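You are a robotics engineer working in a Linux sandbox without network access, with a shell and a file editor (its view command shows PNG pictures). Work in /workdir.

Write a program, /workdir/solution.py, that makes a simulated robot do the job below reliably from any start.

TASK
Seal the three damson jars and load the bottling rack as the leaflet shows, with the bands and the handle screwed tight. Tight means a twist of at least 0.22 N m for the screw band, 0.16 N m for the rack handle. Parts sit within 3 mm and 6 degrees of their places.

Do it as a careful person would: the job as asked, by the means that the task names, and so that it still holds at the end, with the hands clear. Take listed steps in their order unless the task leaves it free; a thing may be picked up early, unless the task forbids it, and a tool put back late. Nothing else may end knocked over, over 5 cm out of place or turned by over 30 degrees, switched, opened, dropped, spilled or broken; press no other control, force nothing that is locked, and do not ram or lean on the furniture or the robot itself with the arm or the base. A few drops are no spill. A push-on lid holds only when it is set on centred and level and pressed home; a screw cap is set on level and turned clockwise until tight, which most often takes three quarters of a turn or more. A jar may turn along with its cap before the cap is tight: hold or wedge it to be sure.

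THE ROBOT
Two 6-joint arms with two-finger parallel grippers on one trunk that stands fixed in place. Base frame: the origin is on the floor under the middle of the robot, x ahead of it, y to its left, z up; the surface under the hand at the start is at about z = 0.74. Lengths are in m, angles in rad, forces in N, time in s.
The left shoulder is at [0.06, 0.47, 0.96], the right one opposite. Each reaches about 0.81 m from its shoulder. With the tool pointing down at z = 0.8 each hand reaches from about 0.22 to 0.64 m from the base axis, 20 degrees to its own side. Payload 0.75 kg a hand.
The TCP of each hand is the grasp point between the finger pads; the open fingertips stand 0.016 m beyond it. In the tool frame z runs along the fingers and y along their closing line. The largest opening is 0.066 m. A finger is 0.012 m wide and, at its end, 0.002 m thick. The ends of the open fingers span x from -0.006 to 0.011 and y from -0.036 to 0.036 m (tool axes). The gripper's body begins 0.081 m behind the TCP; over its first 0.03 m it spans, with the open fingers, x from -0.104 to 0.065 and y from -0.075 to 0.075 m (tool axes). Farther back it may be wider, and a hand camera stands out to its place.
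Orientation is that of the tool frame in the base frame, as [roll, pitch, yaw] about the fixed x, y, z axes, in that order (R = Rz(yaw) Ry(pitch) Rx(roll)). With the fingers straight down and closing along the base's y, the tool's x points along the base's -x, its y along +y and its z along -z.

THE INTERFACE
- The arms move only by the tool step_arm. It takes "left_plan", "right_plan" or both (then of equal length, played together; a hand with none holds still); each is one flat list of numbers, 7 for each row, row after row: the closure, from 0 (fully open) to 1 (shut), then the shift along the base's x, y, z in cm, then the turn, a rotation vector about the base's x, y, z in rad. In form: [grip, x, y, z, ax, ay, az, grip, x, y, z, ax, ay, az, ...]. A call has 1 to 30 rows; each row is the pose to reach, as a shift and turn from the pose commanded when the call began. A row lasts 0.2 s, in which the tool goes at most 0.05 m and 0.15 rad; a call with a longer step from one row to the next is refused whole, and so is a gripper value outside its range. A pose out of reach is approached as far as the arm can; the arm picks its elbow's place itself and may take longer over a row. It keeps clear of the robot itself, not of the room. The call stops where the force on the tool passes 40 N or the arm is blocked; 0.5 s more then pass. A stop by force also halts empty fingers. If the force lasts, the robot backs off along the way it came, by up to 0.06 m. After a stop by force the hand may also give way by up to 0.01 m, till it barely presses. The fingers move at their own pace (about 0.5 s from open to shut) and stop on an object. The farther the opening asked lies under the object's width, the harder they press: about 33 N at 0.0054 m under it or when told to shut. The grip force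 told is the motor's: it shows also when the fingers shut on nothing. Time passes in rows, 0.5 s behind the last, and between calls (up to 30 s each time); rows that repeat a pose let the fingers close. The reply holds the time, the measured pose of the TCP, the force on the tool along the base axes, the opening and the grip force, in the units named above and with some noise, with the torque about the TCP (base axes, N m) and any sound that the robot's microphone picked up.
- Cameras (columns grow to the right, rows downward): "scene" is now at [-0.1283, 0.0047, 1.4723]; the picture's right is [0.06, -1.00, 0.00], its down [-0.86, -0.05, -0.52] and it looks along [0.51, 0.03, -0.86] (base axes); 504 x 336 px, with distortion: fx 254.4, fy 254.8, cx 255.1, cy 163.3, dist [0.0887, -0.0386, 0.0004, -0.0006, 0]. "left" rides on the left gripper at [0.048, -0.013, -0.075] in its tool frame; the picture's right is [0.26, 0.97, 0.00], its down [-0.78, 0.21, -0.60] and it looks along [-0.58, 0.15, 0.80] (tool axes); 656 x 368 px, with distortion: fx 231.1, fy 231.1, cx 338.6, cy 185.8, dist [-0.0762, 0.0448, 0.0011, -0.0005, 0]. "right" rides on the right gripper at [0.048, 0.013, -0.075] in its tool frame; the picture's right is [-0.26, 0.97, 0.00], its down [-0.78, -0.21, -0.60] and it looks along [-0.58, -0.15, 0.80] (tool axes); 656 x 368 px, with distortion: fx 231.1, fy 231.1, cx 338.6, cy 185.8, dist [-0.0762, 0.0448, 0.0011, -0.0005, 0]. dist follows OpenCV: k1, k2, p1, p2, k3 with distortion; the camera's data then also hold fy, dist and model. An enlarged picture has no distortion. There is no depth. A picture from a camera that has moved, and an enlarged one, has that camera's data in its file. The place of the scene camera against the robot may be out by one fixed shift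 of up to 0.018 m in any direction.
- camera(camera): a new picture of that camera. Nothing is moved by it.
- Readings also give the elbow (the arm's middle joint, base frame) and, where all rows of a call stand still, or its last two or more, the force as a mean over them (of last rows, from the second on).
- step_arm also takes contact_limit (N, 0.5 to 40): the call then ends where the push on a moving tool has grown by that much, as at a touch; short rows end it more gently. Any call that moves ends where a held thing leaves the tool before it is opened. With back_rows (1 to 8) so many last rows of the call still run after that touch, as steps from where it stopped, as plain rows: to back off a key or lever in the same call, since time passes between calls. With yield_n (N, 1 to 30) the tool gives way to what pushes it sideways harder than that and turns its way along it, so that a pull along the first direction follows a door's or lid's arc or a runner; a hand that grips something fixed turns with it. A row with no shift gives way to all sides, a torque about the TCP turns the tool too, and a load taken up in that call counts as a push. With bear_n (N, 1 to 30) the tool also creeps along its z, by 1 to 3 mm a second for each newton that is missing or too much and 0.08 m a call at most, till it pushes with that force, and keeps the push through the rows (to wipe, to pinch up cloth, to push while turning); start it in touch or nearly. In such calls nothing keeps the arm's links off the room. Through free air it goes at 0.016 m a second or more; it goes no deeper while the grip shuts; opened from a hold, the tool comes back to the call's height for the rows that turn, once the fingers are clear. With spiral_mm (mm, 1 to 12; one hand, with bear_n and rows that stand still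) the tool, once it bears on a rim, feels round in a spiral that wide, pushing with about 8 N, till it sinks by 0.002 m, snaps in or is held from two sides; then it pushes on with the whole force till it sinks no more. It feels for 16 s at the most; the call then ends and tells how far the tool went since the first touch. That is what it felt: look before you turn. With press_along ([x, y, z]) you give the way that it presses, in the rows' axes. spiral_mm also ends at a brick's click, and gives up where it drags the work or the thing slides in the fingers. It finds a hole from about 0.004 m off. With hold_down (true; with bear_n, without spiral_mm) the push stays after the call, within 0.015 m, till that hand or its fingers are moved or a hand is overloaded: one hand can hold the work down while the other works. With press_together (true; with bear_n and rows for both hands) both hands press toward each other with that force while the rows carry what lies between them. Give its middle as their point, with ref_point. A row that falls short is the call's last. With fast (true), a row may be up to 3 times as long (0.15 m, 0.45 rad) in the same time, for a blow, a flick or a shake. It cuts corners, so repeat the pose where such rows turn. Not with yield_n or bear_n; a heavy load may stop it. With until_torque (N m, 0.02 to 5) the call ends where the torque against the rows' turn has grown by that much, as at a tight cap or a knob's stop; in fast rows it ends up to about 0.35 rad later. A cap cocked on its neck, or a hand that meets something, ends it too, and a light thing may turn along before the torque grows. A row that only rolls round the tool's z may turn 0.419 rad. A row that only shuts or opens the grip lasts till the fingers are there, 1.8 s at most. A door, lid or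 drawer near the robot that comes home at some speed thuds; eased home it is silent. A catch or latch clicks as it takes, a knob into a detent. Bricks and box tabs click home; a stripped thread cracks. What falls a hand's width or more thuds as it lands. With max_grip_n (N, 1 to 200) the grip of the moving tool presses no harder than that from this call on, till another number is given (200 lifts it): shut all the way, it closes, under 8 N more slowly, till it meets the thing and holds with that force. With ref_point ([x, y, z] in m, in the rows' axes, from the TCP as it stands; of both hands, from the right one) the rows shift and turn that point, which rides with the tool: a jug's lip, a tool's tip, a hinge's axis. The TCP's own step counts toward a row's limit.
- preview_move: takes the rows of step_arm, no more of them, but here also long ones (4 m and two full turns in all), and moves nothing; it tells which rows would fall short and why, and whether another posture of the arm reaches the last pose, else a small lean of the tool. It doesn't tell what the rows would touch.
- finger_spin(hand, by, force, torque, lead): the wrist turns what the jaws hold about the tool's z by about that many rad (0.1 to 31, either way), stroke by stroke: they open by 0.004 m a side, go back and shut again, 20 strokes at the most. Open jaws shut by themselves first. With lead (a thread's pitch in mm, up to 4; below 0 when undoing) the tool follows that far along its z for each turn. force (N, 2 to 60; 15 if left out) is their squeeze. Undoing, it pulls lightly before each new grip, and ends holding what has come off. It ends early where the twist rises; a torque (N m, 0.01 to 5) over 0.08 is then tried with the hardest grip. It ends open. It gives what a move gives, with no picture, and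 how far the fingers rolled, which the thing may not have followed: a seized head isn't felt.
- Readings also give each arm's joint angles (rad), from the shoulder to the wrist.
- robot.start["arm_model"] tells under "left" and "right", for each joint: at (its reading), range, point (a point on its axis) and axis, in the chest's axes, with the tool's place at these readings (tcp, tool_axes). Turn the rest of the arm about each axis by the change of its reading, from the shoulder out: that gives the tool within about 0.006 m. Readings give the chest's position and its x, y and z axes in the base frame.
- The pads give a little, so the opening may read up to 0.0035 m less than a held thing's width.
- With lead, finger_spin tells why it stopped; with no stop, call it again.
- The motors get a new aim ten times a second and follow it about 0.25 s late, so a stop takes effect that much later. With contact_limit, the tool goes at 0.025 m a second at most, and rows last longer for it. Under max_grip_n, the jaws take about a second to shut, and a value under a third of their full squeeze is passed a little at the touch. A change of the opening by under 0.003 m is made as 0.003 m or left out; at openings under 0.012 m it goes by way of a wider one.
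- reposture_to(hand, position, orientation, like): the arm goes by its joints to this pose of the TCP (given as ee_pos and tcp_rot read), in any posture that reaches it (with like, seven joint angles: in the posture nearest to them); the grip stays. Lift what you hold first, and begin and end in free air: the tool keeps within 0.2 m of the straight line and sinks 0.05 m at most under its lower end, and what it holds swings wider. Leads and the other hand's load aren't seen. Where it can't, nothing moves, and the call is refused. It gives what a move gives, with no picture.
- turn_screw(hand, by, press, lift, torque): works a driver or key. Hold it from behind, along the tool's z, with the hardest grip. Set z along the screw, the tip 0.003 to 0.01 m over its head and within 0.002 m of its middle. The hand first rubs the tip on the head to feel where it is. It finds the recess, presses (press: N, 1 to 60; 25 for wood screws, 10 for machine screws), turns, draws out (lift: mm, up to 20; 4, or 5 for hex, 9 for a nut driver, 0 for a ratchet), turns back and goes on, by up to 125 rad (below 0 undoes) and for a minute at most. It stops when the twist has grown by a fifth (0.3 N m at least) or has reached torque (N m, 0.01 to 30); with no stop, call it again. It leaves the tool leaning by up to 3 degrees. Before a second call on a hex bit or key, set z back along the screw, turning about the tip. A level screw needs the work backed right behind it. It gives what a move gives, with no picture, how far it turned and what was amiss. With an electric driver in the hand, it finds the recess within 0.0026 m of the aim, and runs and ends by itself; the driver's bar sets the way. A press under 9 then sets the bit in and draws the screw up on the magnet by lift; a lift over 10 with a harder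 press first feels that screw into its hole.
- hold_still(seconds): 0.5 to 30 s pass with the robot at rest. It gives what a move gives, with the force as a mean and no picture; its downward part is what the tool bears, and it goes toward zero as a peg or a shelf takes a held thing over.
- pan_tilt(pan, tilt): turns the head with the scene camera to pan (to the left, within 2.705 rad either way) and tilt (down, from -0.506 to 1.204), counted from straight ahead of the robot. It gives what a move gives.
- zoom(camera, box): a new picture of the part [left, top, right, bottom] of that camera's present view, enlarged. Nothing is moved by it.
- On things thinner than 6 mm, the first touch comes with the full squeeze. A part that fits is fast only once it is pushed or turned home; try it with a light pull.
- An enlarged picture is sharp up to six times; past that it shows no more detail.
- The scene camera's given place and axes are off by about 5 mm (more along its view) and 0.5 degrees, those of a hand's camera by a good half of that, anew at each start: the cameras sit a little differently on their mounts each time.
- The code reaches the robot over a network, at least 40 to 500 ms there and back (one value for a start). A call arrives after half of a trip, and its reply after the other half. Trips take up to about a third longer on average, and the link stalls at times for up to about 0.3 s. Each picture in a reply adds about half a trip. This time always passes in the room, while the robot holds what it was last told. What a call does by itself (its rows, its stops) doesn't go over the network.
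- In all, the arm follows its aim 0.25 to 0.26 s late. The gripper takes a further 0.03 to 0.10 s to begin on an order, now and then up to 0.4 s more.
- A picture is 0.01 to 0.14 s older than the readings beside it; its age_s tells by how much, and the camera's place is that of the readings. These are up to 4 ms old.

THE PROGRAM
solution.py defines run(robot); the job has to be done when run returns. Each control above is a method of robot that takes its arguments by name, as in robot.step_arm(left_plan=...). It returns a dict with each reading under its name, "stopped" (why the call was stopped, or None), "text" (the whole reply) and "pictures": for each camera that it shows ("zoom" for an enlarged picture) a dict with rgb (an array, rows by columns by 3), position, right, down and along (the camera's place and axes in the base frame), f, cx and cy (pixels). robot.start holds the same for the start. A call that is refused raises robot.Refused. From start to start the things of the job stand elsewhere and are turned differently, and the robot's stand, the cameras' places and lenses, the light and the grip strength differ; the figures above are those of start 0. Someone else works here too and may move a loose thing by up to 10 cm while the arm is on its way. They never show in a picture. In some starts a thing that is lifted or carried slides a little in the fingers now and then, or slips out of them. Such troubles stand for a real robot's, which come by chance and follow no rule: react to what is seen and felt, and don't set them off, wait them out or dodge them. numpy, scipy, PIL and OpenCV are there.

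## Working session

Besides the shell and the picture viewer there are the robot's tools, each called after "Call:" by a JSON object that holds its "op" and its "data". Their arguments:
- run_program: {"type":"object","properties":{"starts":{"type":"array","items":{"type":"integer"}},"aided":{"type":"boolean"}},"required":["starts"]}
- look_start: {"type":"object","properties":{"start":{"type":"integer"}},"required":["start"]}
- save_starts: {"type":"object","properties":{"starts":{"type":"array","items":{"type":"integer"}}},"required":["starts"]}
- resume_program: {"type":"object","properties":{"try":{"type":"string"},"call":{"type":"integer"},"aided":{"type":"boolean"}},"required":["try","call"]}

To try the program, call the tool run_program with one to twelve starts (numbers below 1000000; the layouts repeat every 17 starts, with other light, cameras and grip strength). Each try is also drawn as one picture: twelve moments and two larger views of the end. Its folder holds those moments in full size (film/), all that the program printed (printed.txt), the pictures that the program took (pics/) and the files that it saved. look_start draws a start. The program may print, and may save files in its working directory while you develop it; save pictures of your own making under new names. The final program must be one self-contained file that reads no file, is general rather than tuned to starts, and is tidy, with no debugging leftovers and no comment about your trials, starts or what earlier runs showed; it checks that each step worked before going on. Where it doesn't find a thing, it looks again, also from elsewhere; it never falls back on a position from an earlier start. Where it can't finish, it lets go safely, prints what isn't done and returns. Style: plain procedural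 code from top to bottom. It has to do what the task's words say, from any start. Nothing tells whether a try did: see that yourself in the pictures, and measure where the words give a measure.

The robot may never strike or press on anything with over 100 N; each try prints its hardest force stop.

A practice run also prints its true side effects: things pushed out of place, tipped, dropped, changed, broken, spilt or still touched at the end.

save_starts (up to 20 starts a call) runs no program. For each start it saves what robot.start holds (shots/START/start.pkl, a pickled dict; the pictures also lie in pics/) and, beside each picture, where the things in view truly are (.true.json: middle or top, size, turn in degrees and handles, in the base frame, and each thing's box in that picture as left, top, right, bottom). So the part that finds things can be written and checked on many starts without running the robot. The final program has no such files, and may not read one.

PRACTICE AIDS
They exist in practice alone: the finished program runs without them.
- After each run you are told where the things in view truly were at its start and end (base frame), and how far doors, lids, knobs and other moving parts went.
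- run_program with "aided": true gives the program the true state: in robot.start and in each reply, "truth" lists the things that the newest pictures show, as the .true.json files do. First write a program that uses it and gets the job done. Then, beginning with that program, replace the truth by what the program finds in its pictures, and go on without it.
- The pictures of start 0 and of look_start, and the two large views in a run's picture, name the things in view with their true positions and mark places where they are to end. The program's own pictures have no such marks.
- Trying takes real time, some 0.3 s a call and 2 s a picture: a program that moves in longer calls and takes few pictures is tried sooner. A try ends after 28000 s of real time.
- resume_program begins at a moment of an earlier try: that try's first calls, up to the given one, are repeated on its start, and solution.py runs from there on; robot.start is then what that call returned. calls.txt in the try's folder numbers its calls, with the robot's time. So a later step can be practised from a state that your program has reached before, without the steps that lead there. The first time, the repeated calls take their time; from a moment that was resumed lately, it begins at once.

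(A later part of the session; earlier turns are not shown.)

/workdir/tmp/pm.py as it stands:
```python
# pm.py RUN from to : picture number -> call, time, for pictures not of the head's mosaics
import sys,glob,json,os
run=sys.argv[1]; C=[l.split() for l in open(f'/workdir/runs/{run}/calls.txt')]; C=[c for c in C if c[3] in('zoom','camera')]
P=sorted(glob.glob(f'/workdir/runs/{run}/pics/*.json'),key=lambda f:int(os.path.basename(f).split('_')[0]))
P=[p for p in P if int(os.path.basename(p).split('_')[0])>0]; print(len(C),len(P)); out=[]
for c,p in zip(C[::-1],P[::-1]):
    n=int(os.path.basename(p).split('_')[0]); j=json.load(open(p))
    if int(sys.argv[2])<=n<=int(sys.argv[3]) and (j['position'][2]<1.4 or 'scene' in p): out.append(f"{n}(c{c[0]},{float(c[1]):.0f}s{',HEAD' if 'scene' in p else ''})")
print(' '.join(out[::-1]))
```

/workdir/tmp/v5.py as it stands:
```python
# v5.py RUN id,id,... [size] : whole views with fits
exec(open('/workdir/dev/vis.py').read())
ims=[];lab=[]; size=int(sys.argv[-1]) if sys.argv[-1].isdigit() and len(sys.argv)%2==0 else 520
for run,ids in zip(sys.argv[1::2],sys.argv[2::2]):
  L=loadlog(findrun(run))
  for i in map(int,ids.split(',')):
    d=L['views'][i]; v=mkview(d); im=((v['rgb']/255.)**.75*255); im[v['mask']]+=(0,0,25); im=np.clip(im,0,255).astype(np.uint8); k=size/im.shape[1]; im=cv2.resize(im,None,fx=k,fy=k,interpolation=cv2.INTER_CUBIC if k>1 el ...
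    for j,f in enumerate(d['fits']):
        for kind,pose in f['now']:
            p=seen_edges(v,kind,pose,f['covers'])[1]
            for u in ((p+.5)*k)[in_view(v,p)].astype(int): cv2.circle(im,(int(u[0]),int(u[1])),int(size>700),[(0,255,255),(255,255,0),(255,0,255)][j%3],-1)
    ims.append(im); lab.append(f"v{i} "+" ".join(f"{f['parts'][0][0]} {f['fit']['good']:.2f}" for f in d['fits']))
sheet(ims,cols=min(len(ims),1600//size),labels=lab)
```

```bash
cd /workdir && cat src/c_vision.py
```

```text
# ---------------------------------------------------------------- the parts' shapes

def tube(r_out, z0, z1, edges="tbw", r_in=0.0, x=0.0, y=0.0):
    """A tube or cylinder, sizes in mm. Edges that show: t(op) and b(ottom) rims, T and B inner rims, w(all).

    A g among them marks glass, which hides only glass.
    """
    return (x / 1e3, y / 1e3, r_in / 1e3, r_out / 1e3, z0 / 1e3, z1 / 1e3, edges)


CUPS = [0.066 * heading(np.pi / 2 + k * 2 * np.pi / 3) for k in range(3)]
SHAPE = {
    "rack": [tube(104.6, 0, 4, "t"), tube(13.8, 4, 20, "tw"), tube(3, 20, 34.2, "tw")]
    + [tube(34.45, 4, 26, "tTw", 31.5, 1e3 * c[0], 1e3 * c[1]) for c in CUPS],
    "jar": [tube(30, 0, 64, "bwg"), tube(26, 64, 84, "g"), tube(20.2, 84, 92, "g"), tube(27.3, 3, 63, "w"),
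            tube(23, 63, 81, "")],
    "ring": [tube(26, 0, 2.4, "tbTBw", 21)],
    "lid": [tube(26, 0, 9.2)],
    "band": [tube(29.6, 0, 3.6, "bB", 28), tube(29.35, 3.6, 22.9, "tw", 28), tube(28.4, 21.6, 23.7, "TB", 20)],
    "handle": [tube(14, 0, 4, "tbBw", 3.3), tube(8, 4, 95.4, "w"), tube(16.95, 95.4, 134.7, "tbTw", 4.1)],
    "thermometer": [tube(0.3, 0, 2, "b"), tube(1.3, 2, 4, ""), tube(2.9, 4, 85.4, "w"), tube(20.8, 85.4, 98)],
}
# Between the fingers, a band's wall mirrors them and loses its colour; there it is known by all of its edges instead.
SHAPE["held band"] = SHAPE["band"][:2] + [tube(28.4, 21.6, 23.7, "tTB", 20)]
# A jar on its side is known by the outline of its dark fruit.
SHAPE["lying jar"] = [tube(27, 3, 62, "bw"), tube(23.2, 67, 80, "tw"), tube(17.7, 80, 86.5, "tw")]
# Arcs that show on a jar's glass top: radius, height, from and to which angle off the viewer, darker inside (1) or out.
JAR_ARCS = [(20.0, 84.3, 0, 50, -1), (23.2, 80.7, 0, 150, 1), (26.7, 78.0, 0, 90, 1), (26.4, 80.4, 0, 30, -1),
            (25.9, 83.9, 30, 180, 1), (20.0, 91.9, 70, 180, 1), (20.6, 84.0, 135, 180, 1), (29.3, 65.3, 60, 115, 1)]
HEIGHT = {kind: max(t[5] for t in tubes) for kind, tubes in SHAPE.items()}
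RADIUS = {kind: max(t[3] for t in tubes) for kind, tubes in SHAPE.items()}
SIZE = {kind: np.hypot(HEIGHT[kind], RADIUS[kind]) for kind in SHAPE}
# Parts that stand out by their colour are found by their outline in this mix of the log red, green and blue.
TINT = {"ring": np.array([1.0, -1.0, 0.0]), "band": np.array([0.4, 0.6, -1.0]), "jar": np.array([-0.5, -0.4, -0.3])}


def middle(kind, pose):
    return pose[0] + pose[1][:, 2] * HEIGHT[kind] / 2


def lying(kind, pose):
    """Whether this is a jar that has fallen over."""
    return kind == "jar" and pose[1][2, 2] < 0.7


def opaque(kind):
    return [t for t in SHAPE[kind] if "g" not in t[6]]


def hidden(eye, points, tubes, slack=0.0003):
    """Which of the points lie behind one of the tubes, seen from eye (all in the tubes' frame)."""
    ray, out = points - eye, np.zeros(len(points), bool)
    a = ray[:, 0] ** 2 + ray[:, 1] ** 2 + 1e-18
    dz = np.where(np.abs(ray[:, 2]) < 1e-9, 1e-9, ray[:, 2])
    for x, y, r_in, r_out, z0, z1, _ in tubes:
        ox, oy = eye[0] - x, eye[1] - y
        b, c = ray[:, 0] * ox + ray[:, 1] * oy, ox * ox + oy * oy
        t0, t1 = (z0 + slack - eye[2]) / dz, (z1 - slack - eye[2]) / dz
        square = b * b - a * (c - (r_out - slack) ** 2)
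        root = np.sqrt(np.maximum(square, 0))
        enter = np.maximum(np.maximum(np.minimum(t0, t1), 0), (-b - root) / a)
        leave = np.minimum(np.minimum(np.maximum(t0, t1), 1), (-b + root) / a)
        hit = (square > 0) & (enter < leave)
        if r_in > 0:
            square = b * b - a * (c - (r_in + slack) ** 2)
            root = np.sqrt(np.maximum(square, 0))
            hit &= ~((square > 0) & ((-b - root) / a <= enter) & ((-b + root) / a >= leave))
        out |= hit
    return out


def outline(kind, pose, eye, step):
    """Points on the part's visible edges, a step apart, with their tangents and outward directions."""
    eye, layers, tinted = pose[1].T @ (eye - pose[0]), {}, kind in TINT
    kind = "lying jar" if lying(kind, pose) else kind
    for x, y, r_in, r_out, z0, z1, edges in SHAPE[kind]:
        found = layers.setdefault("g" in edges, [np.zeros((0, 9))])
        for mark, r, z, cap, wall in (("t", r_out, z1, 1, 1), ("b", r_out, z0, -1, 1),
                                      ("T", r_in, z1, 1, -1), ("B", r_in, z0, -1, -1)):
            if mark in edges:
                a = np.linspace(0, 2 * np.pi, max(8, int(2 * np.pi * r / step)), endpoint=False)
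                radial = np.stack([np.cos(a), np.sin(a), 0 * a], 1)
                P = [x, y, z] + r * radial
                rim = np.hstack([P, radial[:, [1, 0, 2]] * [-1, 1, 0], wall * radial + cap * UP])
                if tinted:
                    rim = rim[cap * (eye[2] - z) * wall * ((eye - P) * radial).sum(1) < 0]
                found.append(rim)
        off = np.hypot(eye[0] - x, eye[1] - y)
        if "w" in edges and off > r_out:
            n = max(1, int((z1 - z0) / step))
            heights = np.outer(z0 + (z1 - z0) * (np.arange(n) + 0.5) / n, UP)
            for sign in (-1, 1):
                radial = heading(np.arctan2(eye[1] - y, eye[0] - x) + sign * np.arccos(r_out / off))
                found.append(np.hstack([[x, y, 0] + r_out * radial + heights, np.tile(np.r_[UP, radial], (n, 1))]))
    layers = {glass: np.vstack(found) for glass, found in layers.items()}
    found = [P[~hidden(eye, P[:, :3], SHAPE[kind] if glass else opaque(kind))] for glass, P in layers.items()]
    for r, z, start, end, sign in JAR_ARCS if kind == "jar" else ():
        a = np.arange(np.radians(start), np.radians(end), 700 * step / r) + 350 * step / r
        a = np.arctan2(eye[1], eye[0]) + np.r_[a, -a]
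        radial = np.stack([np.cos(a), np.sin(a), 0 * a], 1)
        found.append(np.hstack([(r * radial + z * UP) / 1e3, radial[:, [1, 0, 2]] * [-1, 1, 0], sign * radial]))
    found = np.vstack(found)
    return pose[0] + found[:, :3] @ pose[1].T, found[:, 3:6] @ pose[1].T, found[:, 6:] @ pose[1].T


# ---------------------------------------------------------------- pictures

def project(view, points):
    X = (np.asarray(points) - view["pose"][0]) @ view["pose"][1]
    depth = np.maximum(X[..., 2], 1e-3)
    x, y = X[..., 0] / depth, X[..., 1] / depth
    if view["dist"] is not None:
        k1, k2, p1, p2, k3 = view["dist"]
        r2 = np.minimum(x * x + y * y, 4.0)
        k = 1 + r2 * (k1 + r2 * (k2 + r2 * k3))
        x, y = x * k + 2 * p1 * x * y + p2 * (r2 + 2 * x * x), y * k + p1 * (r2 + 2 * y * y) + 2 * p2 * x * y
    return np.stack([view["cx"] + view["fx"] * x, view["cy"] + view["fy"] * y], -1)


def read_view(picture):
    """A picture with its camera's data as read; "log" is its smoothed logarithm, "mask" what is not to be used."""
    u, _, vt = np.linalg.svd(np.stack([picture["right"], picture["down"], picture["along"]], 1))
    rgb = np.asarray(picture["rgb"])
    return {"rgb": rgb, "log": cv2.GaussianBlur(np.log(rgb.astype(np.float32) + 20), (0, 0), 0.8),
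            "pose": (np.array(picture["position"], float), u @ vt), "mask": np.zeros(rgb.shape[:2], bool),
            "fx": picture["f"], "fy": picture.get("fy", picture["f"]), "cx": picture["cx"], "cy": picture["cy"],
            "dist": picture.get("dist")}


def in_view(view, pixels, border=3):
    rows, cols = view["mask"].shape
    u, v = pixels[..., 0], pixels[..., 1]
    inside = (u > border) & (u < cols - 1 - border) & (v > border) & (v < rows - 1 - border)
    inside[inside] = ~view["mask"][v[inside].astype(int), u[inside].astype(int)]
    return inside


def pixel_size(view, point):
    """The length in m that one pixel covers at a point."""
    return max(0.03, (point - view["pose"][0]) @ view["pose"][1][:, 2]) / view["fx"]


def sample(image, pixels):
    pixels = pixels.astype(np.float32)
    return cv2.remap(image, pixels[..., 0], pixels[..., 1], cv2.INTER_LINEAR, borderMode=cv2.BORDER_REPLICATE)


def image_edges(view, P, tangent, outward):
    """Pixels of edge points, and the edges' outward normals in the picture."""
    p = project(view, P)
    along = project(view, P + 1e-4 * tangent) - p
    n = along[:, ::-1] * [1, -1] / (np.linalg.norm(along, axis=1)[:, None] + 1e-12)
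    n *= np.where(((project(view, P + 1e-4 * outward) - p) * n).sum(1) < 0, -1, 1)[:, None]
    return p, n


def seen_edges(view, kind, pose, covers=(), spacing=5.0):
    """A part's edge points that no other part (covers: kind and pose) hides, with their pixels and normals."""
    eye = view["pose"][0]
    P, tangent, outward = outline(kind, pose, eye, max(spacing * pixel_size(view, pose[0]), 0.0008))
    keep = (P - eye) @ view["pose"][1][:, 2] > 0.02
    for other, (p, R) in covers:
        keep &= ~hidden(R.T @ (eye - p), (P - p) @ R, opaque(other), -0.0003)
    return (P[keep],) + image_edges(view, P[keep], tangent[keep], outward[keep])


def nearest_edges(view, tint, p, n, reach):
    """For each pixel, the offset along its normal to the best edge within about reach pixels, and that edge's weight."""
    step = max(0.5, reach / 6)
    s = np.arange(-np.ceil(2 * reach / step) - 2, np.ceil(2 * reach / step) + 2.5) * step
    line = p[:, None] + s[:, None] * n[:, None]
    side = (n[:, ::-1] * [1, -1])[:, None]
    profile = sum(sample(view["log"], line + k * side) for k in (-1.2, 0, 1.2)) / 3
    rise = (profile[:, 2:] - profile[:, :-2]) / min(2 * step, 2.5)
    g = np.linalg.norm(rise, axis=2) if tint is None else np.maximum(-rise @ tint, 0) * 1.5
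    peaks = (g[:, 1:-1] > g[:, :-2]) & (g[:, 1:-1] >= g[:, 2:])
    score = np.sqrt(np.minimum(g[:, 1:-1], 0.3)) * peaks * np.exp(-0.5 * (s[2:-2] / reach) ** 2)
    i, rows = score.argmax(1) + 1, np.arange(len(g))
    a, b, c = g[rows, i - 1], g[rows, i], g[rows, i + 1]
    real = score.max(1) > 0
    offset = s[i + 1] + step * 0.5 * (a - c) / np.minimum(a - 2 * b + c, -1e-9) * real
    return offset, np.clip((b - 0.012) / 0.05, 0, 1) * real


def edge_field(view, tint, blur):
    """Two images that tell each pixel's edge direction, weighted by how distinct the edge is."""
    key = (None if tint is None else tuple(tint), round(blur, 1))
    if key not in view:
        for old in [old for old in view if isinstance(old, tuple)][:-3]:
            del view[old]
        image = view["log"] if tint is None else (view["log"] @ tint.astype(np.float32))[..., None]
        gy, gx = np.gradient(image, axis=(0, 1))
        xx, yy, xy = (gx * gx).sum(2), (gy * gy).sum(2), (gx * gy).sum(2)
        if tint is None:
            shading = sum(np.square(cv2.GaussianBlur(g, (0, 0), 3)).sum(2) for g in (gx, gy))
            field = np.dstack([xx - yy, 2 * xy]) / (xx + yy + 3 * shading + 0.04 ** 2)[..., None]
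        else:
            field = -np.dstack([gx, gy]) / np.sqrt(xx + yy + 0.08 ** 2)[..., None]
        field[view["mask"]] = 0
        field[[0, -1]] = field[:, [0, -1]] = 0
        view[key] = cv2.GaussianBlur(field.astype(np.float32), (0, 0), blur)
    return view[key]


def edge_match(view, tint, pixels, n, blur):
    """How well edges with normals n lie on the picture's edges, summed, for each row of their pixels."""
    if tint is None:
        n = np.stack([n[:, 0] ** 2 - n[:, 1] ** 2, 2 * n[:, 0] * n[:, 1]], 1)
    return np.einsum("spk,pk->s", sample(edge_field(view, tint, blur), pixels), n)


def moved(pose, centre, motion):
    """The pose after a motion: a shift and a rotation vector about centre."""
    R = turn(motion[3:])
    return centre + motion[:3] + R @ (pose[0] - centre), R @ pose[1]


def match_shifts(view, parts, shifts, stride, covers, spacing=8.0):
    """How well the parts' edges lie on the picture's after each of the shifts, which are a stride (pixels) apart."""
    score, count = np.zeros(len(shifts)), 1
    for i, (kind, pose) in enumerate(parts):
        P, p, n = seen_edges(view, kind, pose, list(covers) + parts[:i] + parts[i + 1:], spacing)
        if len(p):
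            flow = (project(view, P + 1e-3 * EYE[:, None]) - p).reshape(3, -1) / 1e-3
            score += edge_match(view, TINT.get(kind), p + (shifts @ flow).reshape(len(shifts), -1, 2), n, 0.6 * stride)
            count += len(p)
    return score / count


def slide(view, parts, centre, spread, motion, reach, depth, covers, rolls):
    """Search a grid around motion, reach across the line of sight and depth along it, for the best matches of edges."""
    size, eye, now = pixel_size(view, centre), view["pose"][0], centre + motion[:3]
    stride = max(0.7, reach / size / 11)
    steps = np.arange(-np.ceil(reach / size / stride), np.ceil(reach / size / stride) + 1) * stride
    ray, freedom = unit(now - eye), np.diag(np.square(spread[:3]))
    to_pixels = (project(view, now + 1e-3 * EYE) - project(view, now)).T / 1e-3
    across = freedom @ to_pixels.T @ np.linalg.inv(to_pixels @ freedom @ to_pixels.T)
    depths = np.linspace(-depth, depth, 5) if depth > 2 * stride * size else [0.0]
    grid = np.stack(np.meshgrid(steps, steps, depths), -1).reshape(-1, 3) @ np.vstack([across.T, ray])
    peaks = []
    for roll in rolls:
        trial = np.r_[motion[:3], turn_of(turn(roll * (UP if spread[3] < spread[5] else ray)) @ turn(motion[3:]))]
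        score = match_shifts(view, [(kind, moved(pose, centre, trial)) for kind, pose in parts], grid, stride, covers)
        score *= np.exp(-0.01 * np.square((motion[:3] + grid) / spread[:3]).sum(1))
        for _ in range(3):
            i = score.argmax()
            peaks.append((score[i], trial + np.r_[grid[i], 0, 0, 0]))
            apart = grid - grid[i]
            score[np.linalg.norm(apart - 0.8 * np.outer(apart @ ray, ray), axis=1) < 2.2 * stride * size] = -1
    peaks.sort(key=lambda peak: -peak[0])
    return [motion for score, motion in peaks[:4] if score >= min(0.7 * peaks[0][0], peaks[0][0])]


def refine(edges_at, centre, spread, motion, reach):
    """Least squares for the motion that lays edges on the pictures'.

    edges_at(motion) lists (view, tint, points, pixels, normals); spread is the prior's (3 m, 3 rad); reach is in m.
    """
    prior, motion = np.diag(1 / np.square(spread)), np.array(motion, float)
    fit = {"motion": motion, "good": 0.0, "count": 0, "info": 0 * prior}
    for wide in list(reach * 0.75 ** np.arange(max(2, int(np.log(reach / 0.0002) / 0.29)))) + [0]:
        rows = []
        for view, tint, P, p, n in edges_at(motion):
            keep = in_view(view, p)
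            if keep.any():
                P, p, n, size = P[keep], p[keep], n[keep], pixel_size(view, centre)
                floor = max(1.0, 0.0003 / size)
                width = max(floor, wide / size)
                offset, weight = nearest_edges(view, tint, p, n, width)
                J = np.stack([((project(view, P + 1e-4 * d) - p) * n).sum(1) for d in EYE], 1) / 1e-4
                J = np.hstack([J, np.cross(P - centre - motion[:3], J)])
                rows.append(np.column_stack([J / width, offset / width, weight, np.full(len(P), width / floor)]))
        if not rows:
            return fit
        rows = np.vstack(rows)
        J, offset, weight, step = rows[:, :6], rows[:, 6], rows[:, 7], np.zeros(6)
        trust = min(1.0, 60 / len(rows)) / 0.4 ** 2
        for _ in range(4):
            w = trust * weight / (1 + ((offset - J @ step) / 0.5) ** 2)
            info = (J * w[:, None]).T @ J
            step = np.linalg.solve(info + prior, J.T @ (w * offset) - prior @ motion)
        motion = np.r_[motion[:3] + step[:3], turn_of(turn(step[3:]) @ turn(motion[3:]))]
        good = float(np.mean((np.abs(offset - J @ step) * rows[:, 8] < 0.9) * np.minimum(1, 2 * weight)))
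        fit = {"motion": motion, "good": good, "count": len(rows), "info": info}
    return fit


def align(views, parts, spread, search=0.0, covers=(), reach=0.001, roll=0.0):
    """Fit parts (kind and pose), moving as one body, to the views; fit["pose"] is that of the first part.

    They may be off by search (m) and roll (rad) as a whole, and after that their edges by reach (m).
    """
    centre = middle(*parts[0])

    def edges_at(motion):
        now = [(k, moved(pose, centre, motion)) for k, pose in parts]
        return [(view, TINT.get(k)) + seen_edges(view, k, pose, list(covers) + now[:i] + now[i + 1:])
                for view in views for i, (k, pose) in enumerate(now)]

    starts, spread, rolls = [np.zeros(6)], np.array(spread), np.linspace(-roll, roll, 5 if roll else 1)
    if search:
        depth = min(0.016, 2 / norm(unit(centre - views[0]["pose"][0]) / spread[:3]))
        starts = [slide(views[0], parts, centre, spread, rough, 0.3 * search, 0.6 * depth, covers, 0.3 * rolls)[0]
                  for rough in slide(views[0], parts, centre, spread, starts[0], search, depth, covers, rolls)]
    fit = max((refine(edges_at, centre, spread, start, max(reach, search / 25)) for start in starts),
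              key=lambda fit: fit["good"] * fit["count"] ** 0.3 - 0.02 * norm(fit["motion"] / spread) ** 2)
    fit["pose"], fit["centre"] = moved(parts[0][1], centre, fit["motion"]), centre + fit["motion"][:3]
    return fit
```

```bash
cd /workdir && cat src/g_cups.py; sed -n 1,215p src/g_find.py
```

```text
# ---------------------------------------------------------------- the places in the rack

STEPS = ("jar", "ring", "lid", "band", "handle", "thermometer")
FLAT = ("ring", "lid", "band")
LONG = ("handle", "thermometer")
PLACES = CUPS + [np.zeros(3)]
# What a part sits on, how high over that part's foot, how deep it goes over or into it, and how far it screws down.
BASE = {"jar": "rack", "ring": "jar", "lid": "ring", "band": "lid", "handle": "rack", "thermometer": "handle"}
SEAT = {"jar": 0.004, "ring": 0.084, "lid": 0.0028, "band": -0.0062, "handle": 0.024, "thermometer": 0.05}
DEPTH = {"jar": 0.022, "ring": 0.008, "lid": 0.0055, "band": 0.017, "handle": 0.01, "thermometer": 0.085}
THREAD = {"band": 0.0048, "handle": 0.0035}


def loose(*kinds):
    return [part for part in WORLD["parts"] if not part.get("done") and (part["kind"] in kinds or not kinds)]


def stack(place):
    """The parts that are in a cup (0, 1, 2) or on the stud (3), from the bottom up."""
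    return sorted((part for part in WORLD["parts"] if part.get("place") == place), key=lambda part: STEPS.index(part["kind"]))


def open_places(kind):
    """The places that are ready for a part of this kind."""
    places, below = ((3,), LONG.index(kind)) if kind in LONG else ((0, 1, 2), STEPS.index(kind))
    return [place for place in places if len(stack(place)) == below]


def base_of(kind, place):
    return WORLD["rack"] if BASE[kind] == "rack" else next(part for part in stack(place) if part["kind"] == BASE[kind])


def seat_of(kind, place):
    """The pose in which a part is put in a place."""
    p, R = base_of(kind, place)["pose"]
    return p + R @ (SEAT[kind] * UP + (PLACES[place] if BASE[kind] == "rack" else 0)), EYE


def levelled(pose):
    return np.r_[pose[0][:2], TABLE], rz(np.arctan2(pose[1][1, 0], pose[1][0, 0]))


def move_rack(pose):
    """Take the rack to have this pose, and all that is in it to be in its place."""
    WORLD["rack"]["pose"] = pose
    for place in range(len(PLACES)):
        for part in stack(place):
            sunk = THREAD[part["kind"]] if part.get("tight") else 0.0
            part["pose"] = seat_of(part["kind"], place)[0] - sunk * UP, pose[1]


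def forget(part):
    WORLD["parts"] = [other for other in WORLD["parts"] if other is not part]


def covers_of(part):
    """All parts but this one, where they now are."""
    return [(other["kind"], compose(tool_pose(other["hand"]), other["grip"]) if other.get("hand") else other["pose"])
            for other in WORLD["parts"] if other is not part]


def others_than(*skip):
    """Kind and pose of the parts that are not in a hand, but for these."""
    return [(part["kind"], part["pose"]) for part in WORLD["parts"]
            if not part.get("hand") and not any(part is other for other in skip)]


# ---------------------------------------------------------------- finding things on the table

COUNT = {"jar": 3, "handle": 1, "band": 3, "lid": 3, "ring": 3, "thermometer": 1}
# What gives a part away: how high up its axis that lies (mm), its radius (mm), the least share of that disc that shows
# it, and how far (mm) the part may then be from there.
CLUE = {"rack": (20, 70, 0.05, 50), "jar": (46, 28, 0.2, 32), "handle": (115, 17, 0.4, 14), "band": (11, 28, 0.1, 24),
        "lid": (5, 24, 0.15, 22), "ring": (1, 26, 0.05, 24), "thermometer": (70, 30, 0.04, 38)}
# The tilts (degrees) in which those may lie that do not simply stand.
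TILTS = {"ring": (0, 15, 30, 45, 60, 75), "handle": (0, 70, 80, 90, 100, 110),
         "thermometer": (0, 55, 67, 78, 92, 106, 125, 145, 163, 180)}
FALLEN = (70, 90, 110)  # and those of a jar that has fallen over


def mask_robot(view):
    """Mask what the robot's deck and arms cover."""
    rows, cols = view["mask"].shape
    u, v = (np.arange(cols) - view["cx"]) / view["fx"], (np.arange(rows)[:, None] - view["cy"]) / view["fy"]
    eye, R = view["pose"]
    ahead, down = R[0, 0] * u + R[0, 1] * v + R[0, 2], -(R[2, 0] * u + R[2, 1] * v + R[2, 2])
    edge = DECK[0][0] + DECK[1] + 0.004
    for z in (edge[2], TABLE):
        view["mask"] |= (eye[0] - edge[0]) * down + (eye[2] - z) * ahead < 0
    mask = np.uint8(view["mask"])
    for hand in () if "tool" in view else SIDE:
        for *centre, radius in arm_spheres(hand, ARM[hand]["q"], tool_spheres(hand)):
            pixel = np.clip(project(view, centre), -9e3, 9e3).astype(int).tolist()
            cv2.circle(mask, pixel, int((1.2 * radius + 0.015) / pixel_size(view, np.array(centre))), 1, -1)
    view["mask"] = mask > 0


def colours(view):
    """For each thing that has a colour of its own, where the view shows it; the table, cooler than wood, is the measure."""
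    if "colours" not in view:
        pixels = project(view, table_grid(0.01))
        bare = in_view(dict(view, mask=view["mask"] | silhouette(view, others_than(), 0.003)), pixels)
        table = sample(view["log"], pixels)[bare if bare.sum() > 10 else in_view(view, pixels)]
        warmth = table[:, 0] - table[:, 2]
        table = np.median(table[np.abs(warmth - np.sort(warmth)[len(warmth) // 4]) < 0.1], axis=0)
        r, g, b = np.moveaxis(view["log"] - table, 2, 0)
        red, yellow, dark = r - g, g - b, r + g + b < -2.4
        view["colours"] = {"ring": (red > 0.45) & (yellow > 0.15), "band": (red < 0.35) & (yellow > 0.52),
                           "lid": (red < -0.12) & (red - 0.6 * yellow < -0.14) & ~dark,
                           "jar": dark & (red - yellow > 0.08) & (yellow < 0.1),
                           "handle": dark & (red - yellow < 0.08) & (yellow < 0.1),
                           "wood": (red > 0.1) & (red < 0.4) & (yellow > 0.16) & (yellow < 0.5)}
    return view["colours"]


def silhouette(view, parts, grow=0.0):
    """The pixels that the parts (kind and pose) cover, with a margin in m."""
    mask = np.zeros(view["mask"].shape, np.uint8)
    circle = np.array([heading(a) for a in np.arange(16) * np.pi / 8])
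    for kind, (p, R) in parts:
        for x, y, _, r_out, z0, z1, _ in SHAPE[kind]:
            rims = p + np.vstack([[x, y, z] + (r_out + grow) * circle for z in (z0 - grow, z1 + grow)]) @ R.T
            if ((rims - view["pose"][0]) @ view["pose"][1][:, 2]).min() > 0.02:
                cv2.fillConvexPoly(mask, cv2.convexHull(np.clip(project(view, rims), -9e3, 9e3).astype(np.int32)), 1)
    return mask > 0


def known(*kinds):
    return [(part["kind"], part["pose"]) for part in WORLD["parts"] if part["kind"] in kinds and not part.get("hand")]


def lattice(x, y, z):
    return np.stack(np.meshgrid(x, y, z), -1).reshape(-1, 3) / 1e3


def scan(view, evidence, on, off, yaws, ahead=0.0):
    """The place and turn on the table where a thing's points `on` see most evidence and `off` least, and how well."""
    points, weights = np.vstack([on, off]), np.r_[np.full(len(on), 1 / len(on)), np.full(len(off), -1 / len(off))]
    places = table_grid(0.01).reshape(-1, 3) + [ahead, 0, 0]
    for blur in (6, 2):
        image, tried = cv2.GaussianBlur(np.float32(evidence & ~view["mask"]), (0, 0), blur), []
        for yaw in yaws:
            scores = sample(image, project(view, places[:, None] + points @ rz(yaw).T)) @ weights
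            tried.append((scores.max(), yaw, places[scores.argmax()]))
        score, yaw, place = max(tried, key=lambda trial: trial[0])
        places = place + lattice(np.arange(-14, 15, 2), np.arange(-14, 15, 2), 0)
        yaws = yaw + np.radians(np.arange(-8, 8.1, 1))
    return (place, rz(yaw)), score


def boxes(pose, *spans):
    """Boxes (pose and half size) from their corners in mm in a thing's frame."""
    return [(compose(pose, (np.add(low, high) / 2e3, EYE)), np.subtract(high, low) / 2e3) for low, high in spans]


def mask_leaflet(view):
    """Mask the leaflet, whose drawings look like parts, but not the jars that stand in front of it."""
    for (p, R), half in WORLD["boxes"].get("leaflet", ())[:1]:
        face = p + (half + 0.004) * lattice(-1e3, [-1e3, 1e3], np.linspace(-1e3, 1e3, 9)) @ R.T
        face = face[(face - view["pose"][0]) @ view["pose"][1][:, 2] > 0.02]
        if len(face):
            hull = cv2.convexHull(np.clip(project(view, face), -9e3, 9e3).astype(np.int32))
            sheet = cv2.fillConvexPoly(np.zeros(view["mask"].shape, np.uint8), hull, 1) > 0
            n = int(0.01 / pixel_size(view, p)) | 1
            dark = np.uint8(colours(view)["jar"] | colours(view)["handle"])
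            blobs = cv2.connectedComponents(cv2.morphologyEx(dark, cv2.MORPH_OPEN, np.ones((n, n), np.uint8)))[1]
            standing = np.uint8(np.isin(blobs, blobs[~sheet & (blobs > 0)]))
            view["mask"] |= sheet & (cv2.dilate(standing, np.ones((3 * n, 3 * n), np.uint8)) == 0)


def find_leaflet(view):
    """The leaflet leans back from its lower edge and is known by its printed frames."""
    lean, across = ry(np.radians(28)), np.linspace(-190, 190, 14)
    on = np.vstack([lattice(0, across, [8, 99]), lattice(0, [-206, 0, 206], [25, 50, 75, 125])])
    off = np.vstack([lattice(0, across, -14), lattice(0, [-226, -180, -30, 30, 180, 226], [30, 55])])
    edges = np.linalg.norm(edge_field(view, None, 1.0), axis=2) > 0.2
    pose, score = scan(view, edges, on @ lean.T, off @ lean.T, np.radians(np.arange(-24, 25, 3)), 0.25)
    if score > 0.3:
        WORLD["boxes"]["leaflet"] = boxes((pose[0], pose[1] @ lean), ((-2, -212, 0), (12, 212, 300))) \
            + boxes(pose, ((60, -212, 0), (200, 212, 110)))


def find_stands(view):
    """The wooden rest of the rings, and the wooden block with its peg and its socket."""
    wood = colours(view)["wood"] | colours(view)["ring"]
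    for name, half, top, socket, others in (
            ("ring rest", 125, 10, np.zeros((0, 3)), [((-125, -12, 0), (125, 12, 18))]),
            ("peg block", 80, 20, lattice(50, [-5, 5], [55, 68]), [((39, -11, 0), (61, 11, 70)), ((-50, -5, 0), (-40, 5, 32))])):
        rims = [np.vstack([lattice(np.linspace(-half - out, half + out, 8), [-30 - out, 30 + out], [0, top]),
                           lattice([-half - out, half + out], [-10, 10], [0, top])]) for out in (-3, 4)]
        yaws = np.radians(np.arange(0, 360 if len(socket) else 180, 10))
        pose, score = scan(view, wood, np.vstack([rims[0], socket]), rims[1], yaws)
        if score > 0.25:
            WORLD["boxes"][name] = boxes(pose, ((-half, -30, 0), (half, 30, top)), *others)
            rim = project(view, pose[0] + rims[1] @ pose[1].T).astype(np.int32)
            wood = cv2.fillConvexPoly(np.uint8(wood), cv2.convexHull(rim), 0) > 0


def unexplained(view):
    """The view without the coloured things and the edges of all that is known: what is left is bare metal."""
    coloured = np.uint8(sum(colours(view)[kind] for kind in ("ring", "band", "lid", "wood")) > 0)
    mask = cv2.erode(coloured, np.ones((5, 5), np.uint8))
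    for kind, pose in known("rack", "lid", "ring"):
        for pixel in seen_edges(view, kind, pose, spacing=2.0)[1]:
            cv2.circle(mask, np.clip(pixel, -9e3, 9e3).astype(int).tolist(), 3, 1, -1)
    plain = {key: value for key, value in view.items() if isinstance(key, str)}
    return dict(plain, mask=view["mask"] | (mask > 0) | silhouette(view, known("jar", "handle", "band"), 0.002))


def clues(view, kind):
    """Places that look as if a part of this kind, not known yet, might be there; the best first."""
    along, radius, least, reach = np.array(CLUE[kind]) / [1e3, 1e3, 1, 1e3]
    if kind in colours(view):
        others = known("jar", "band", "handle") if kind == "handle" else known(kind)
        evidence = np.float32(colours(view)[kind] & ~silhouette(view, others, 0.004))
    else:
        evidence = np.linalg.norm(edge_field(view, None, 1.5), axis=2)
    grid = table_grid(0.002, min(along, radius))
    pixels = project(view, grid)
    share = cv2.GaussianBlur(sample(evidence, pixels) * in_view(view, pixels), (0, 0), 0.6 * radius / 0.002)
    places = []
    while share.max() > least and len(places) < (10 if kind in colours(view) else 24):
        row, col = np.unravel_index(share.argmax(), share.shape)
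        cv2.circle(share, (int(col), int(row)), int(max(1.2 * reach, 1.4 * radius) / 0.002), 0, -1)
        places.append(grid[row, col])
    return places


def attitudes(kind, fallen):
    """The turns of a part that are worth trying."""
    if kind == "rack":
        return [rz(a) for a in np.radians(np.arange(0, 120, 8))]
    step = np.radians(30 if kind == "ring" else 10)
    return [rz(a) @ ry(tilt) for tilt in np.radians(FALLEN if fallen else TILTS.get(kind, (0,)))
            for a in np.linspace(0, 2 * np.pi, max(1, round(2 * np.pi * np.sin(tilt) ** 0.5 / step - 0.2)), endpoint=False)]


def resting(kind, R):
    """The height of a part's foot when it rests on the table, turned by R."""
    return TABLE - min(z * R[2, 2] - r * norm(R[:2, 2]) for _, _, _, r, z0, z1, _ in SHAPE[kind] for z in (z0, z1))


def best_shift(views, kind, pose, shifts, stride, covers):
    """The best match (score, pose) of a part after one of the shifts, which are a stride (m) apart."""
    score = 0
    for view in views:
        pixels = max(1.0, stride / pixel_size(view, middle(kind, pose)))
        score += match_shifts(view, [(kind, pose)], shifts, float(f"{pixels:.1g}"), covers, 1.3 * max(pixels, 3.0))
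    return score.max() / len(views), shifted(pose, shifts[score.argmax()])


def hunt(views, kind, fallen, place, reach, lifts, covers):
    """Try a part in all attitudes round a place, this high (mm) over resting; gives the matches, the best first."""
    steps, found = np.linspace(-1e3 * reach, 1e3 * reach, 19), []
    shifts, ray = lattice(steps, steps, lifts), unit(place - views[0]["pose"][0])
    for R in attitudes(kind, fallen):
        clue = R[:, 2] * CLUE[kind][0] / 1e3
        foot = place + ray * (resting(kind, R) + clue[2] - place[2]) / ray[2] - clue
        score, pose = best_shift(views, kind, (foot, R), shifts, reach / 9, covers)
        found.append((score * (0.4 + norm(cross(ray, R[:, 2])) if kind == "thermometer" else 1), pose))
    return sorted(found, key=lambda match: -match[0])


def polish(views, kind, pose, reach, sway, covers):
    """Fit a part that may be off by reach (m) and may lean by sway (rad) in any direction."""
    while reach > 0.0012:
        steps, leans = np.linspace(-1e3 * reach, 1e3 * reach, 9), np.linspace(-1e3 * sway, 1e3 * sway, 5)
        poses = [moved(pose, middle(kind, pose), np.r_[0, 0, 0, pose[1] @ lean]) for lean in lattice(leans, leans, 0)]
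        pose = max((best_shift(views, kind, pose, lattice(steps, steps, steps), reach / 4, covers) for pose in poses),
                   key=lambda match: match[0])[1]
        reach, sway = 0.5 * reach, 0.5 * sway
    return align(views, [(kind, pose)], [0.003] * 3 + [0.05] * 3, 0.0, covers)


def quality(views, kind, fit, covers):
    """How convincing a fit is: the share of its edges that are found, less for the wrong colours inside them."""
    shares = []
    for view in views:
        inside = silhouette(view, [(kind, fit["pose"])]) & (~view["mask"] | lying(kind, fit["pose"]))
        if kind in colours(view):
```

```bash
cd /workdir && sed -n 1,110p src/f_look.py; python3 tmp/v5.py 055_start233 75,106,99,113,133,141 520; cat dev/vis.py | cut -c1-200
```

```text
# ---------------------------------------------------------------- looking with the hands' cameras

SIGHT = unit([-0.25, 0.0, 0.97])  # a line of sight, in the tool's axes, that passes well clear of the fingers


def hand_view(hand, points=None):
    """A picture from a hand's camera, enlarged to the points if any, with the camera's true pose and the fingers masked."""
    arm = ARM[hand]
    if points is None:
        view = read_view(order("camera", camera=hand)["pictures"][hand])
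    else:
        box = zoom_box(dict(arm["lens"], pose=camera_pose(hand, arm["q"])), points)
        view = read_view(order("zoom", camera=hand, box=box)["pictures"]["zoom"])
    q = inverse(hand, compose(view["pose"], invert(arm["mount"])))
    arm["q"] = view["q"] = q if q is not None and np.abs(q - arm["q"]).max() < 0.05 else arm["q"]
    view.update(pose=camera_pose(hand, view["q"]), tool=tool_pose(hand, view["q"]), hand=hand)
    mask_fingers(view, arm["width"])
    return view


def zoom_box(lens, points):
    """The part of a camera's picture, of the same proportions, that holds the points."""
    whole = np.array(lens["rgb"].shape[1::-1], float)
    pixels = np.clip(project(lens, points), 0, whole)
    half = whole / 2 * np.clip((np.ptp(pixels, axis=0) / whole).max(), 0.2, 1)
    centre = np.clip((pixels.min(0) + pixels.max(0)) / 2, half, whole - half)
    return np.r_[centre - half, centre + half].round().tolist()


def surroundings(kind, pose, margin):
    """Points around a part, a margin away from it."""
    points = carried(pose, part_spheres(kind))[:, :3]
    return np.vstack([points + margin * d for d in np.vstack([EYE, -EYE])])


def mask_fingers(view, width):
    mask = np.zeros(view["mask"].shape, np.uint8)
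    p, R = view["tool"]
    for side in (-1, 1):
        for near, far in ((0, 15), (15, 30), (30, 44), (44, 52), (52, 64), (64, 75)):
            corners = np.array(finger_section(near, width, side) + finger_section(far, width, side))
            corners[:, 0] *= np.where(corners[:, 2] < -0.03, 1.15, 1)
            pixels = np.clip(project(view, p + corners @ R.T), -4000, 4000).astype(np.int32)
            cv2.fillConvexPoly(mask, cv2.convexHull(pixels), 1)
    rim = int(0.006 * view["fx"]) + 2
    view["mask"] = cv2.dilate(mask, np.ones((2 * rim + 1, 2 * rim + 1), np.uint8)) > 0


def finger_edges(width):
    """Points on the fingers' outlines near their tips, with tangents and outward directions, in the tool's frame."""
    rows = []
    for s in (-1, 1):
        front, back = np.array([0.0071, s * width / 2, TIP]), np.array([-0.0026, s * width / 2, TIP])
        for start, along, outward, n in ((front, back - front, (0, -s, 1), 8),
                                         (front + [0, s * 0.0017, 0], (0.0042, s * 0.0079, -0.0196), (1, s, 1), 12),
                                         (back, (-0.0101, s * 0.0028, -0.0264), (-1, -s, 0), 12)):
            rows += [np.r_[start + np.array(along) * (i + 1) / (n + 1), unit(along), unit(outward)] for i in range(n)]
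    return np.split(np.array(rows), 3, axis=1)


def calibrate_fingers(hand, views):
    """Find where the open fingers lie from the camera, which sits a little off its given place."""
    arm, centre = ARM[hand], TIP * UP
    P, tangent, outward = finger_edges(arm["width"])
    views = [dict(view, pose=arm["mount"], mask=np.zeros_like(view["mask"])) for view in views]

    def edges_at(motion):
        p, R = moved((np.zeros(3), EYE), centre, motion)
        return [(view, -np.ones(3) / 3, p + P @ R.T) + image_edges(view, p + P @ R.T, tangent @ R.T, outward @ R.T)
                for view in views]

    fit = refine(edges_at, centre, [0.004] * 3 + [0.004] * 3, np.zeros(6), 0.006)
    if fit["good"] < 0.5:
        raise RuntimeError(f"the {hand} fingers are not seen")
    arm["fingers"] = compose(invert(arm["mount"]), moved((np.zeros(3), EYE), centre, fit["motion"]))


def viewpoints(hand, target, distance, height, tries=200):
    """Joint angles from which a hand's camera sees the target at this distance, the gripper staying this high."""
    random, found, spheres = np.random.default_rng(0), [], tool_spheres(hand)
    outward = np.arctan2(*(target - SHOULDER[hand])[1::-1])
    for veer, lean, spin in random.uniform([-0.7, -0.5, -1.6], [0.7, 0.8, 1.6], (tries, 3)):
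        R = rz(outward + veer) @ ry(-lean) @ rz(spin) @ DOWN
        q = joints_for(hand, (target - R @ (distance * SIGHT + ARM[hand]["mount"][0]), R), 0.06)
        if q is not None:
            around = arm_spheres(hand, q, spheres)
            if headroom(around) > height and gap(around) > 0.025:
                found.append(q)
    return found


def rack_sighting(hand, view, search):
    """The rack's pose in the camera's frame, with the weights (a 6 by 6 root of information) of its errors; or None."""
    fit = align([view], [("rack", WORLD["rack"]["pose"])], [0.03] * 3 + [0.08] * 3, search, reach=0.003,
                roll=0.1 if search > 0.02 else 0.0)
    if fit["good"] < 0.4 or fit["count"] < 80:
        return None
    axes = np.kron(np.eye(2), view["pose"][1])
    scatter = np.linalg.inv(axes.T @ fit["info"] @ axes + np.eye(6)) + np.diag([0.0003 ** 2] * 3 + [0.002 ** 2] * 3)
    return hand, view["q"], compose(invert(view["pose"]), fit["pose"]), np.linalg.cholesky(np.linalg.inv(scatter)).T


def solve_errors(sightings):
    """The arms' errors and the rack's place that explain all sightings best."""
    p, R = WORLD["rack"]["pose"]

    def unpack(x):
        errors = {hand: x[3 + 24 * i:27 + 24 * i] * ERROR_SPREAD for i, hand in enumerate(SIDE)}
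import sys,pickle,glob,os
for f in sorted(glob.glob('/workdir/src/[a-y]_*.py')): exec(compile(open(f).read(),f,'exec'))
np.set_printoptions(precision=2,suppress=True,linewidth=200)
def overlay(view,parts,k=2,crop=True,covers=(),gamma=1.0,pad=25):
    im=cv2.resize(view['rgb'],None,fx=k,fy=k,interpolation=cv2.INTER_CUBIC); A=[]
    if gamma!=1: im=((im/255.)**gamma*255).astype(np.uint8)
    for i,(kind,pose) in enumerate(parts):
        P,p,n=seen_edges(view,kind,pose,covers); ok=in_view(view,p); A+=list(p[ok])
        for q,o in zip(p,ok): cv2.circle(im,(int((q[0]+.5)*k),int((q[1]+.5)*k)),1,[(0,255,255),(255,255,0),(255,0,255),(0,255,0)][i%4] if o else (90,90,255),-1)
    if crop and A:
        A=np.array(A); a=np.maximum(0,(A.min(0)-pad)*k).astype(int); b=((A.max(0)+pad)*k).astype(int); im=im[a[1]:b[1],a[0]:b[0]]
    return im
def sheet(ims,out='/workdir/tmp/a.png',cols=3,size=None,labels=None):
    if size: ims=[cv2.resize(i,None,fx=min(size[0]/i.shape[1],size[1]/i.shape[0]),fy=min(size[0]/i.shape[1],size[1]/i.shape[0]),interpolation=cv2.INTER_AREA) for i in ims]
    w=max(i.shape[1] for i in ims);h=max(i.shape[0] for i in ims)
    W=np.zeros((h*((len(ims)+cols-1)//cols),w*cols,3),np.uint8)
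    for j,im in enumerate(ims):
        W[(j//cols)*h:(j//cols)*h+im.shape[0],(j%cols)*w:(j%cols)*w+im.shape[1]]=im
        if labels: cv2.putText(W,str(labels[j]),((j%cols)*w+3,(j//cols)*h+14),0,0.5,(255,255,255),3); cv2.putText(W,str(labels[j]),((j%cols)*w+3,(j//cols)*h+14),0,0.5,(0,0,160),1)
    cv2.imwrite(out,W[...,::-1])
def loadlog(run): return pickle.load(open(f'/workdir/runs/{run}/log.pkl','rb'))
def mkview(d):
    rgb=cv2.imdecode(d['jpg'],1)[...,::-1].copy()
    v=dict(d,rgb=rgb,log=cv2.GaussianBlur(np.log(rgb.astype(np.float32)+20),(0,0),0.8),mask=np.unpackbits(d['mask'])[:d['shape'][0]*d['shape'][1]].reshape(d['shape'])>0)
    return v
def useworld(L): WORLD.update(L['world']); ARM.update(L['arm'])
def findrun(run):
    g=sorted(glob.glob(f'/workdir/runs/*{run}')); return os.path.basename(g[-1])
def crop(view,parts,covers=(),size=380,pad=20,gamma=0.8,dots=True,around=None):
    im=((view['rgb']/255.)**gamma*255); im[view['mask']]+=(0,0,25); im=np.clip(im,0,255).astype(np.uint8)
    pts=[seen_edges(view,k,pose,list(covers)+parts[:i]+parts[i+1:])[1] for i,(k,pose) in enumerate(parts)]; A=np.vstack(pts) if around is None else project(view,around); A=A[in_view(dict(view,mask=vie
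    if not len(A): A=np.array([[0,0],im.shape[1::-1]])
    a=np.maximum(0,A.min(0)-pad).astype(int); b=np.minimum(im.shape[1::-1],A.max(0)+pad).astype(int)
    k=size/max(b-a); im=cv2.resize(im[a[1]:b[1],a[0]:b[0]],None,fx=k,fy=k,interpolation=cv2.INTER_CUBIC if k>1 else cv2.INTER_AREA)
    for i,p in enumerate(pts if dots else []):
        for u in ((p-a+.5)*k)[in_view(view,p)].astype(int): cv2.circle(im,(int(u[0]),int(u[1])),int(size>500),[(0,255,255),(255,255,0),(255,0,255)][i%3],-1)
    return im
```

View /workdir/tmp/a.png

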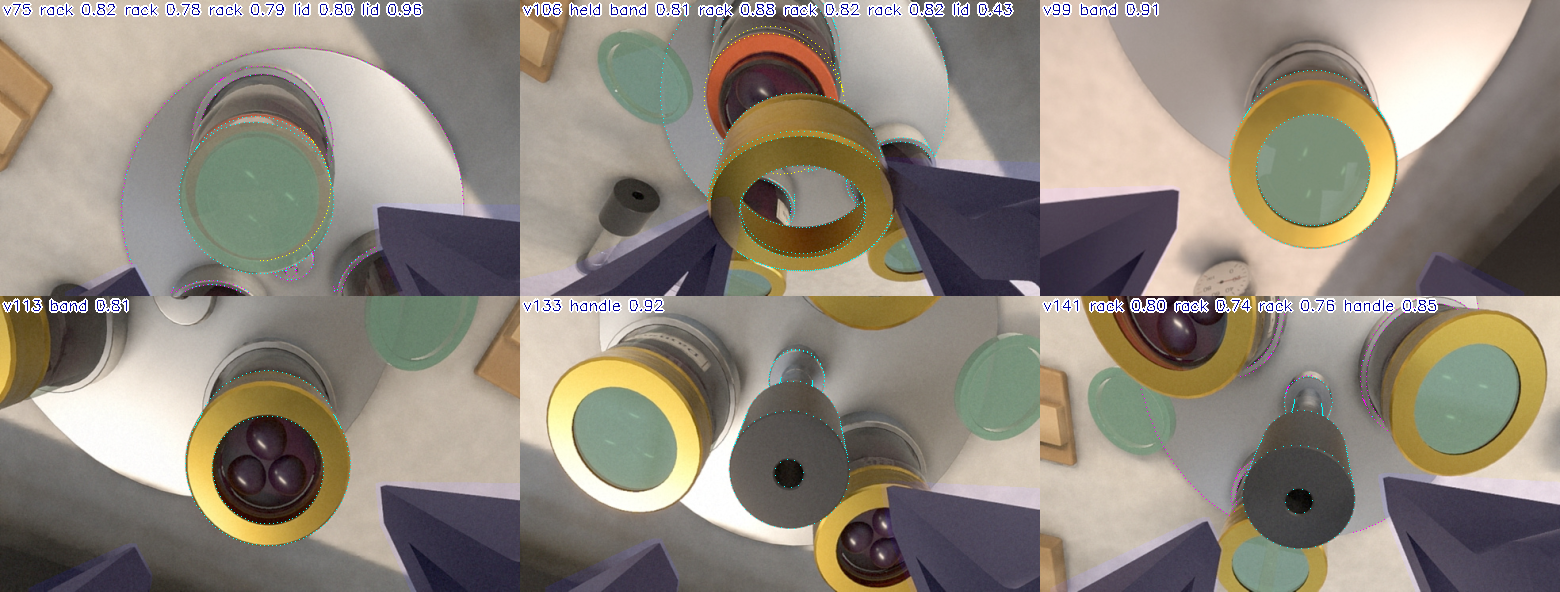

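```bash
cd /workdir && cat runs/0{39,40,41,42,43,47,49,51,53}_*/printed.txt | grep -a -o "Trying again.*" | cut -c15-110 | sed 's/row [0-9]*/row N/; s/left\|right/X/g' | sort | uniq -c | sort -rn | head -30; ls -d runs/0{39,40,41,42,43,47,49,51,53}_* | wc -l; grep -a -l "held thing left\|has slipped" runs/0{39,40,41,42,43,47,49,51,53}_*/printed.txt | tr '\n' ' '; python3 tmp/pm.py 053_start229 330 900 | tr ' ' '\n' | grep HEAD; grep -n repos runs/053_start229/calls.txt
```

```text
     22 no band is found.
     16 the jar is not where it was.
     11 the thermometer cannot be reached.
     11 the X arm was stopped: stopped in row N (X hand): the held thing X the tool; the comman
     10 no ring is found.
      8 the handle cannot be reached.
      8 the band is not where it was.
      7 the lid cannot be reached.
      7 the X arm was stopped: stopped in row N (X hand): the held thing X the tool; the comm
      6 the lid cannot be put in as it lies in the fingers.
      6 the X arm was stopped: out of reach.
      5 the lid is not where it was.
      4 the thermometer is not where it was.
      3 the handle is not where it was.
      3 no jar is found.
      2 the jaws have missed the ring.
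      2 the jaws have missed the jar.
      2 the jar is not seen in its place.
      2 the jar does not sit X.
      2 the band does not go into its place.
      1 the thermometer does not go into its place.
      1 the rack is not where it was.
      1 the lid does not sit X.
      1 the handle is not seen in its place.
      1 the handle does not go into its place.
      1 the band has not stayed where it was put.
      1 the X arm was stopped: stopped in row N (X hand): the held thing X the tool; the comma
      1 the X arm was stopped: stopped in row N (X hand): the force on the tool passed its limit a
66
runs/040_start172/printed.txt runs/041_start194/printed.txt runs/041_start197/printed.txt runs/041_start202/printed.txt runs/042_start191/printed.txt runs/043_start204/printed.txt runs/043_start208/printed.txt runs/043_start218/printed.txt runs/047_start212/printed.txt runs/047_start213/printed.txt runs/049_start220/printed.txt runs/049_start221/printed.txt runs/051_start227/printed.txt runs/051_start228/printed.txt runs/053_start233/printed.txt 612(c564,1155s,HEAD)
840(c787,1512s,HEAD)
863(c810,1540s,HEAD)
1:1 0.8 s reposture_to
2:2 1.6 s reposture_to
```

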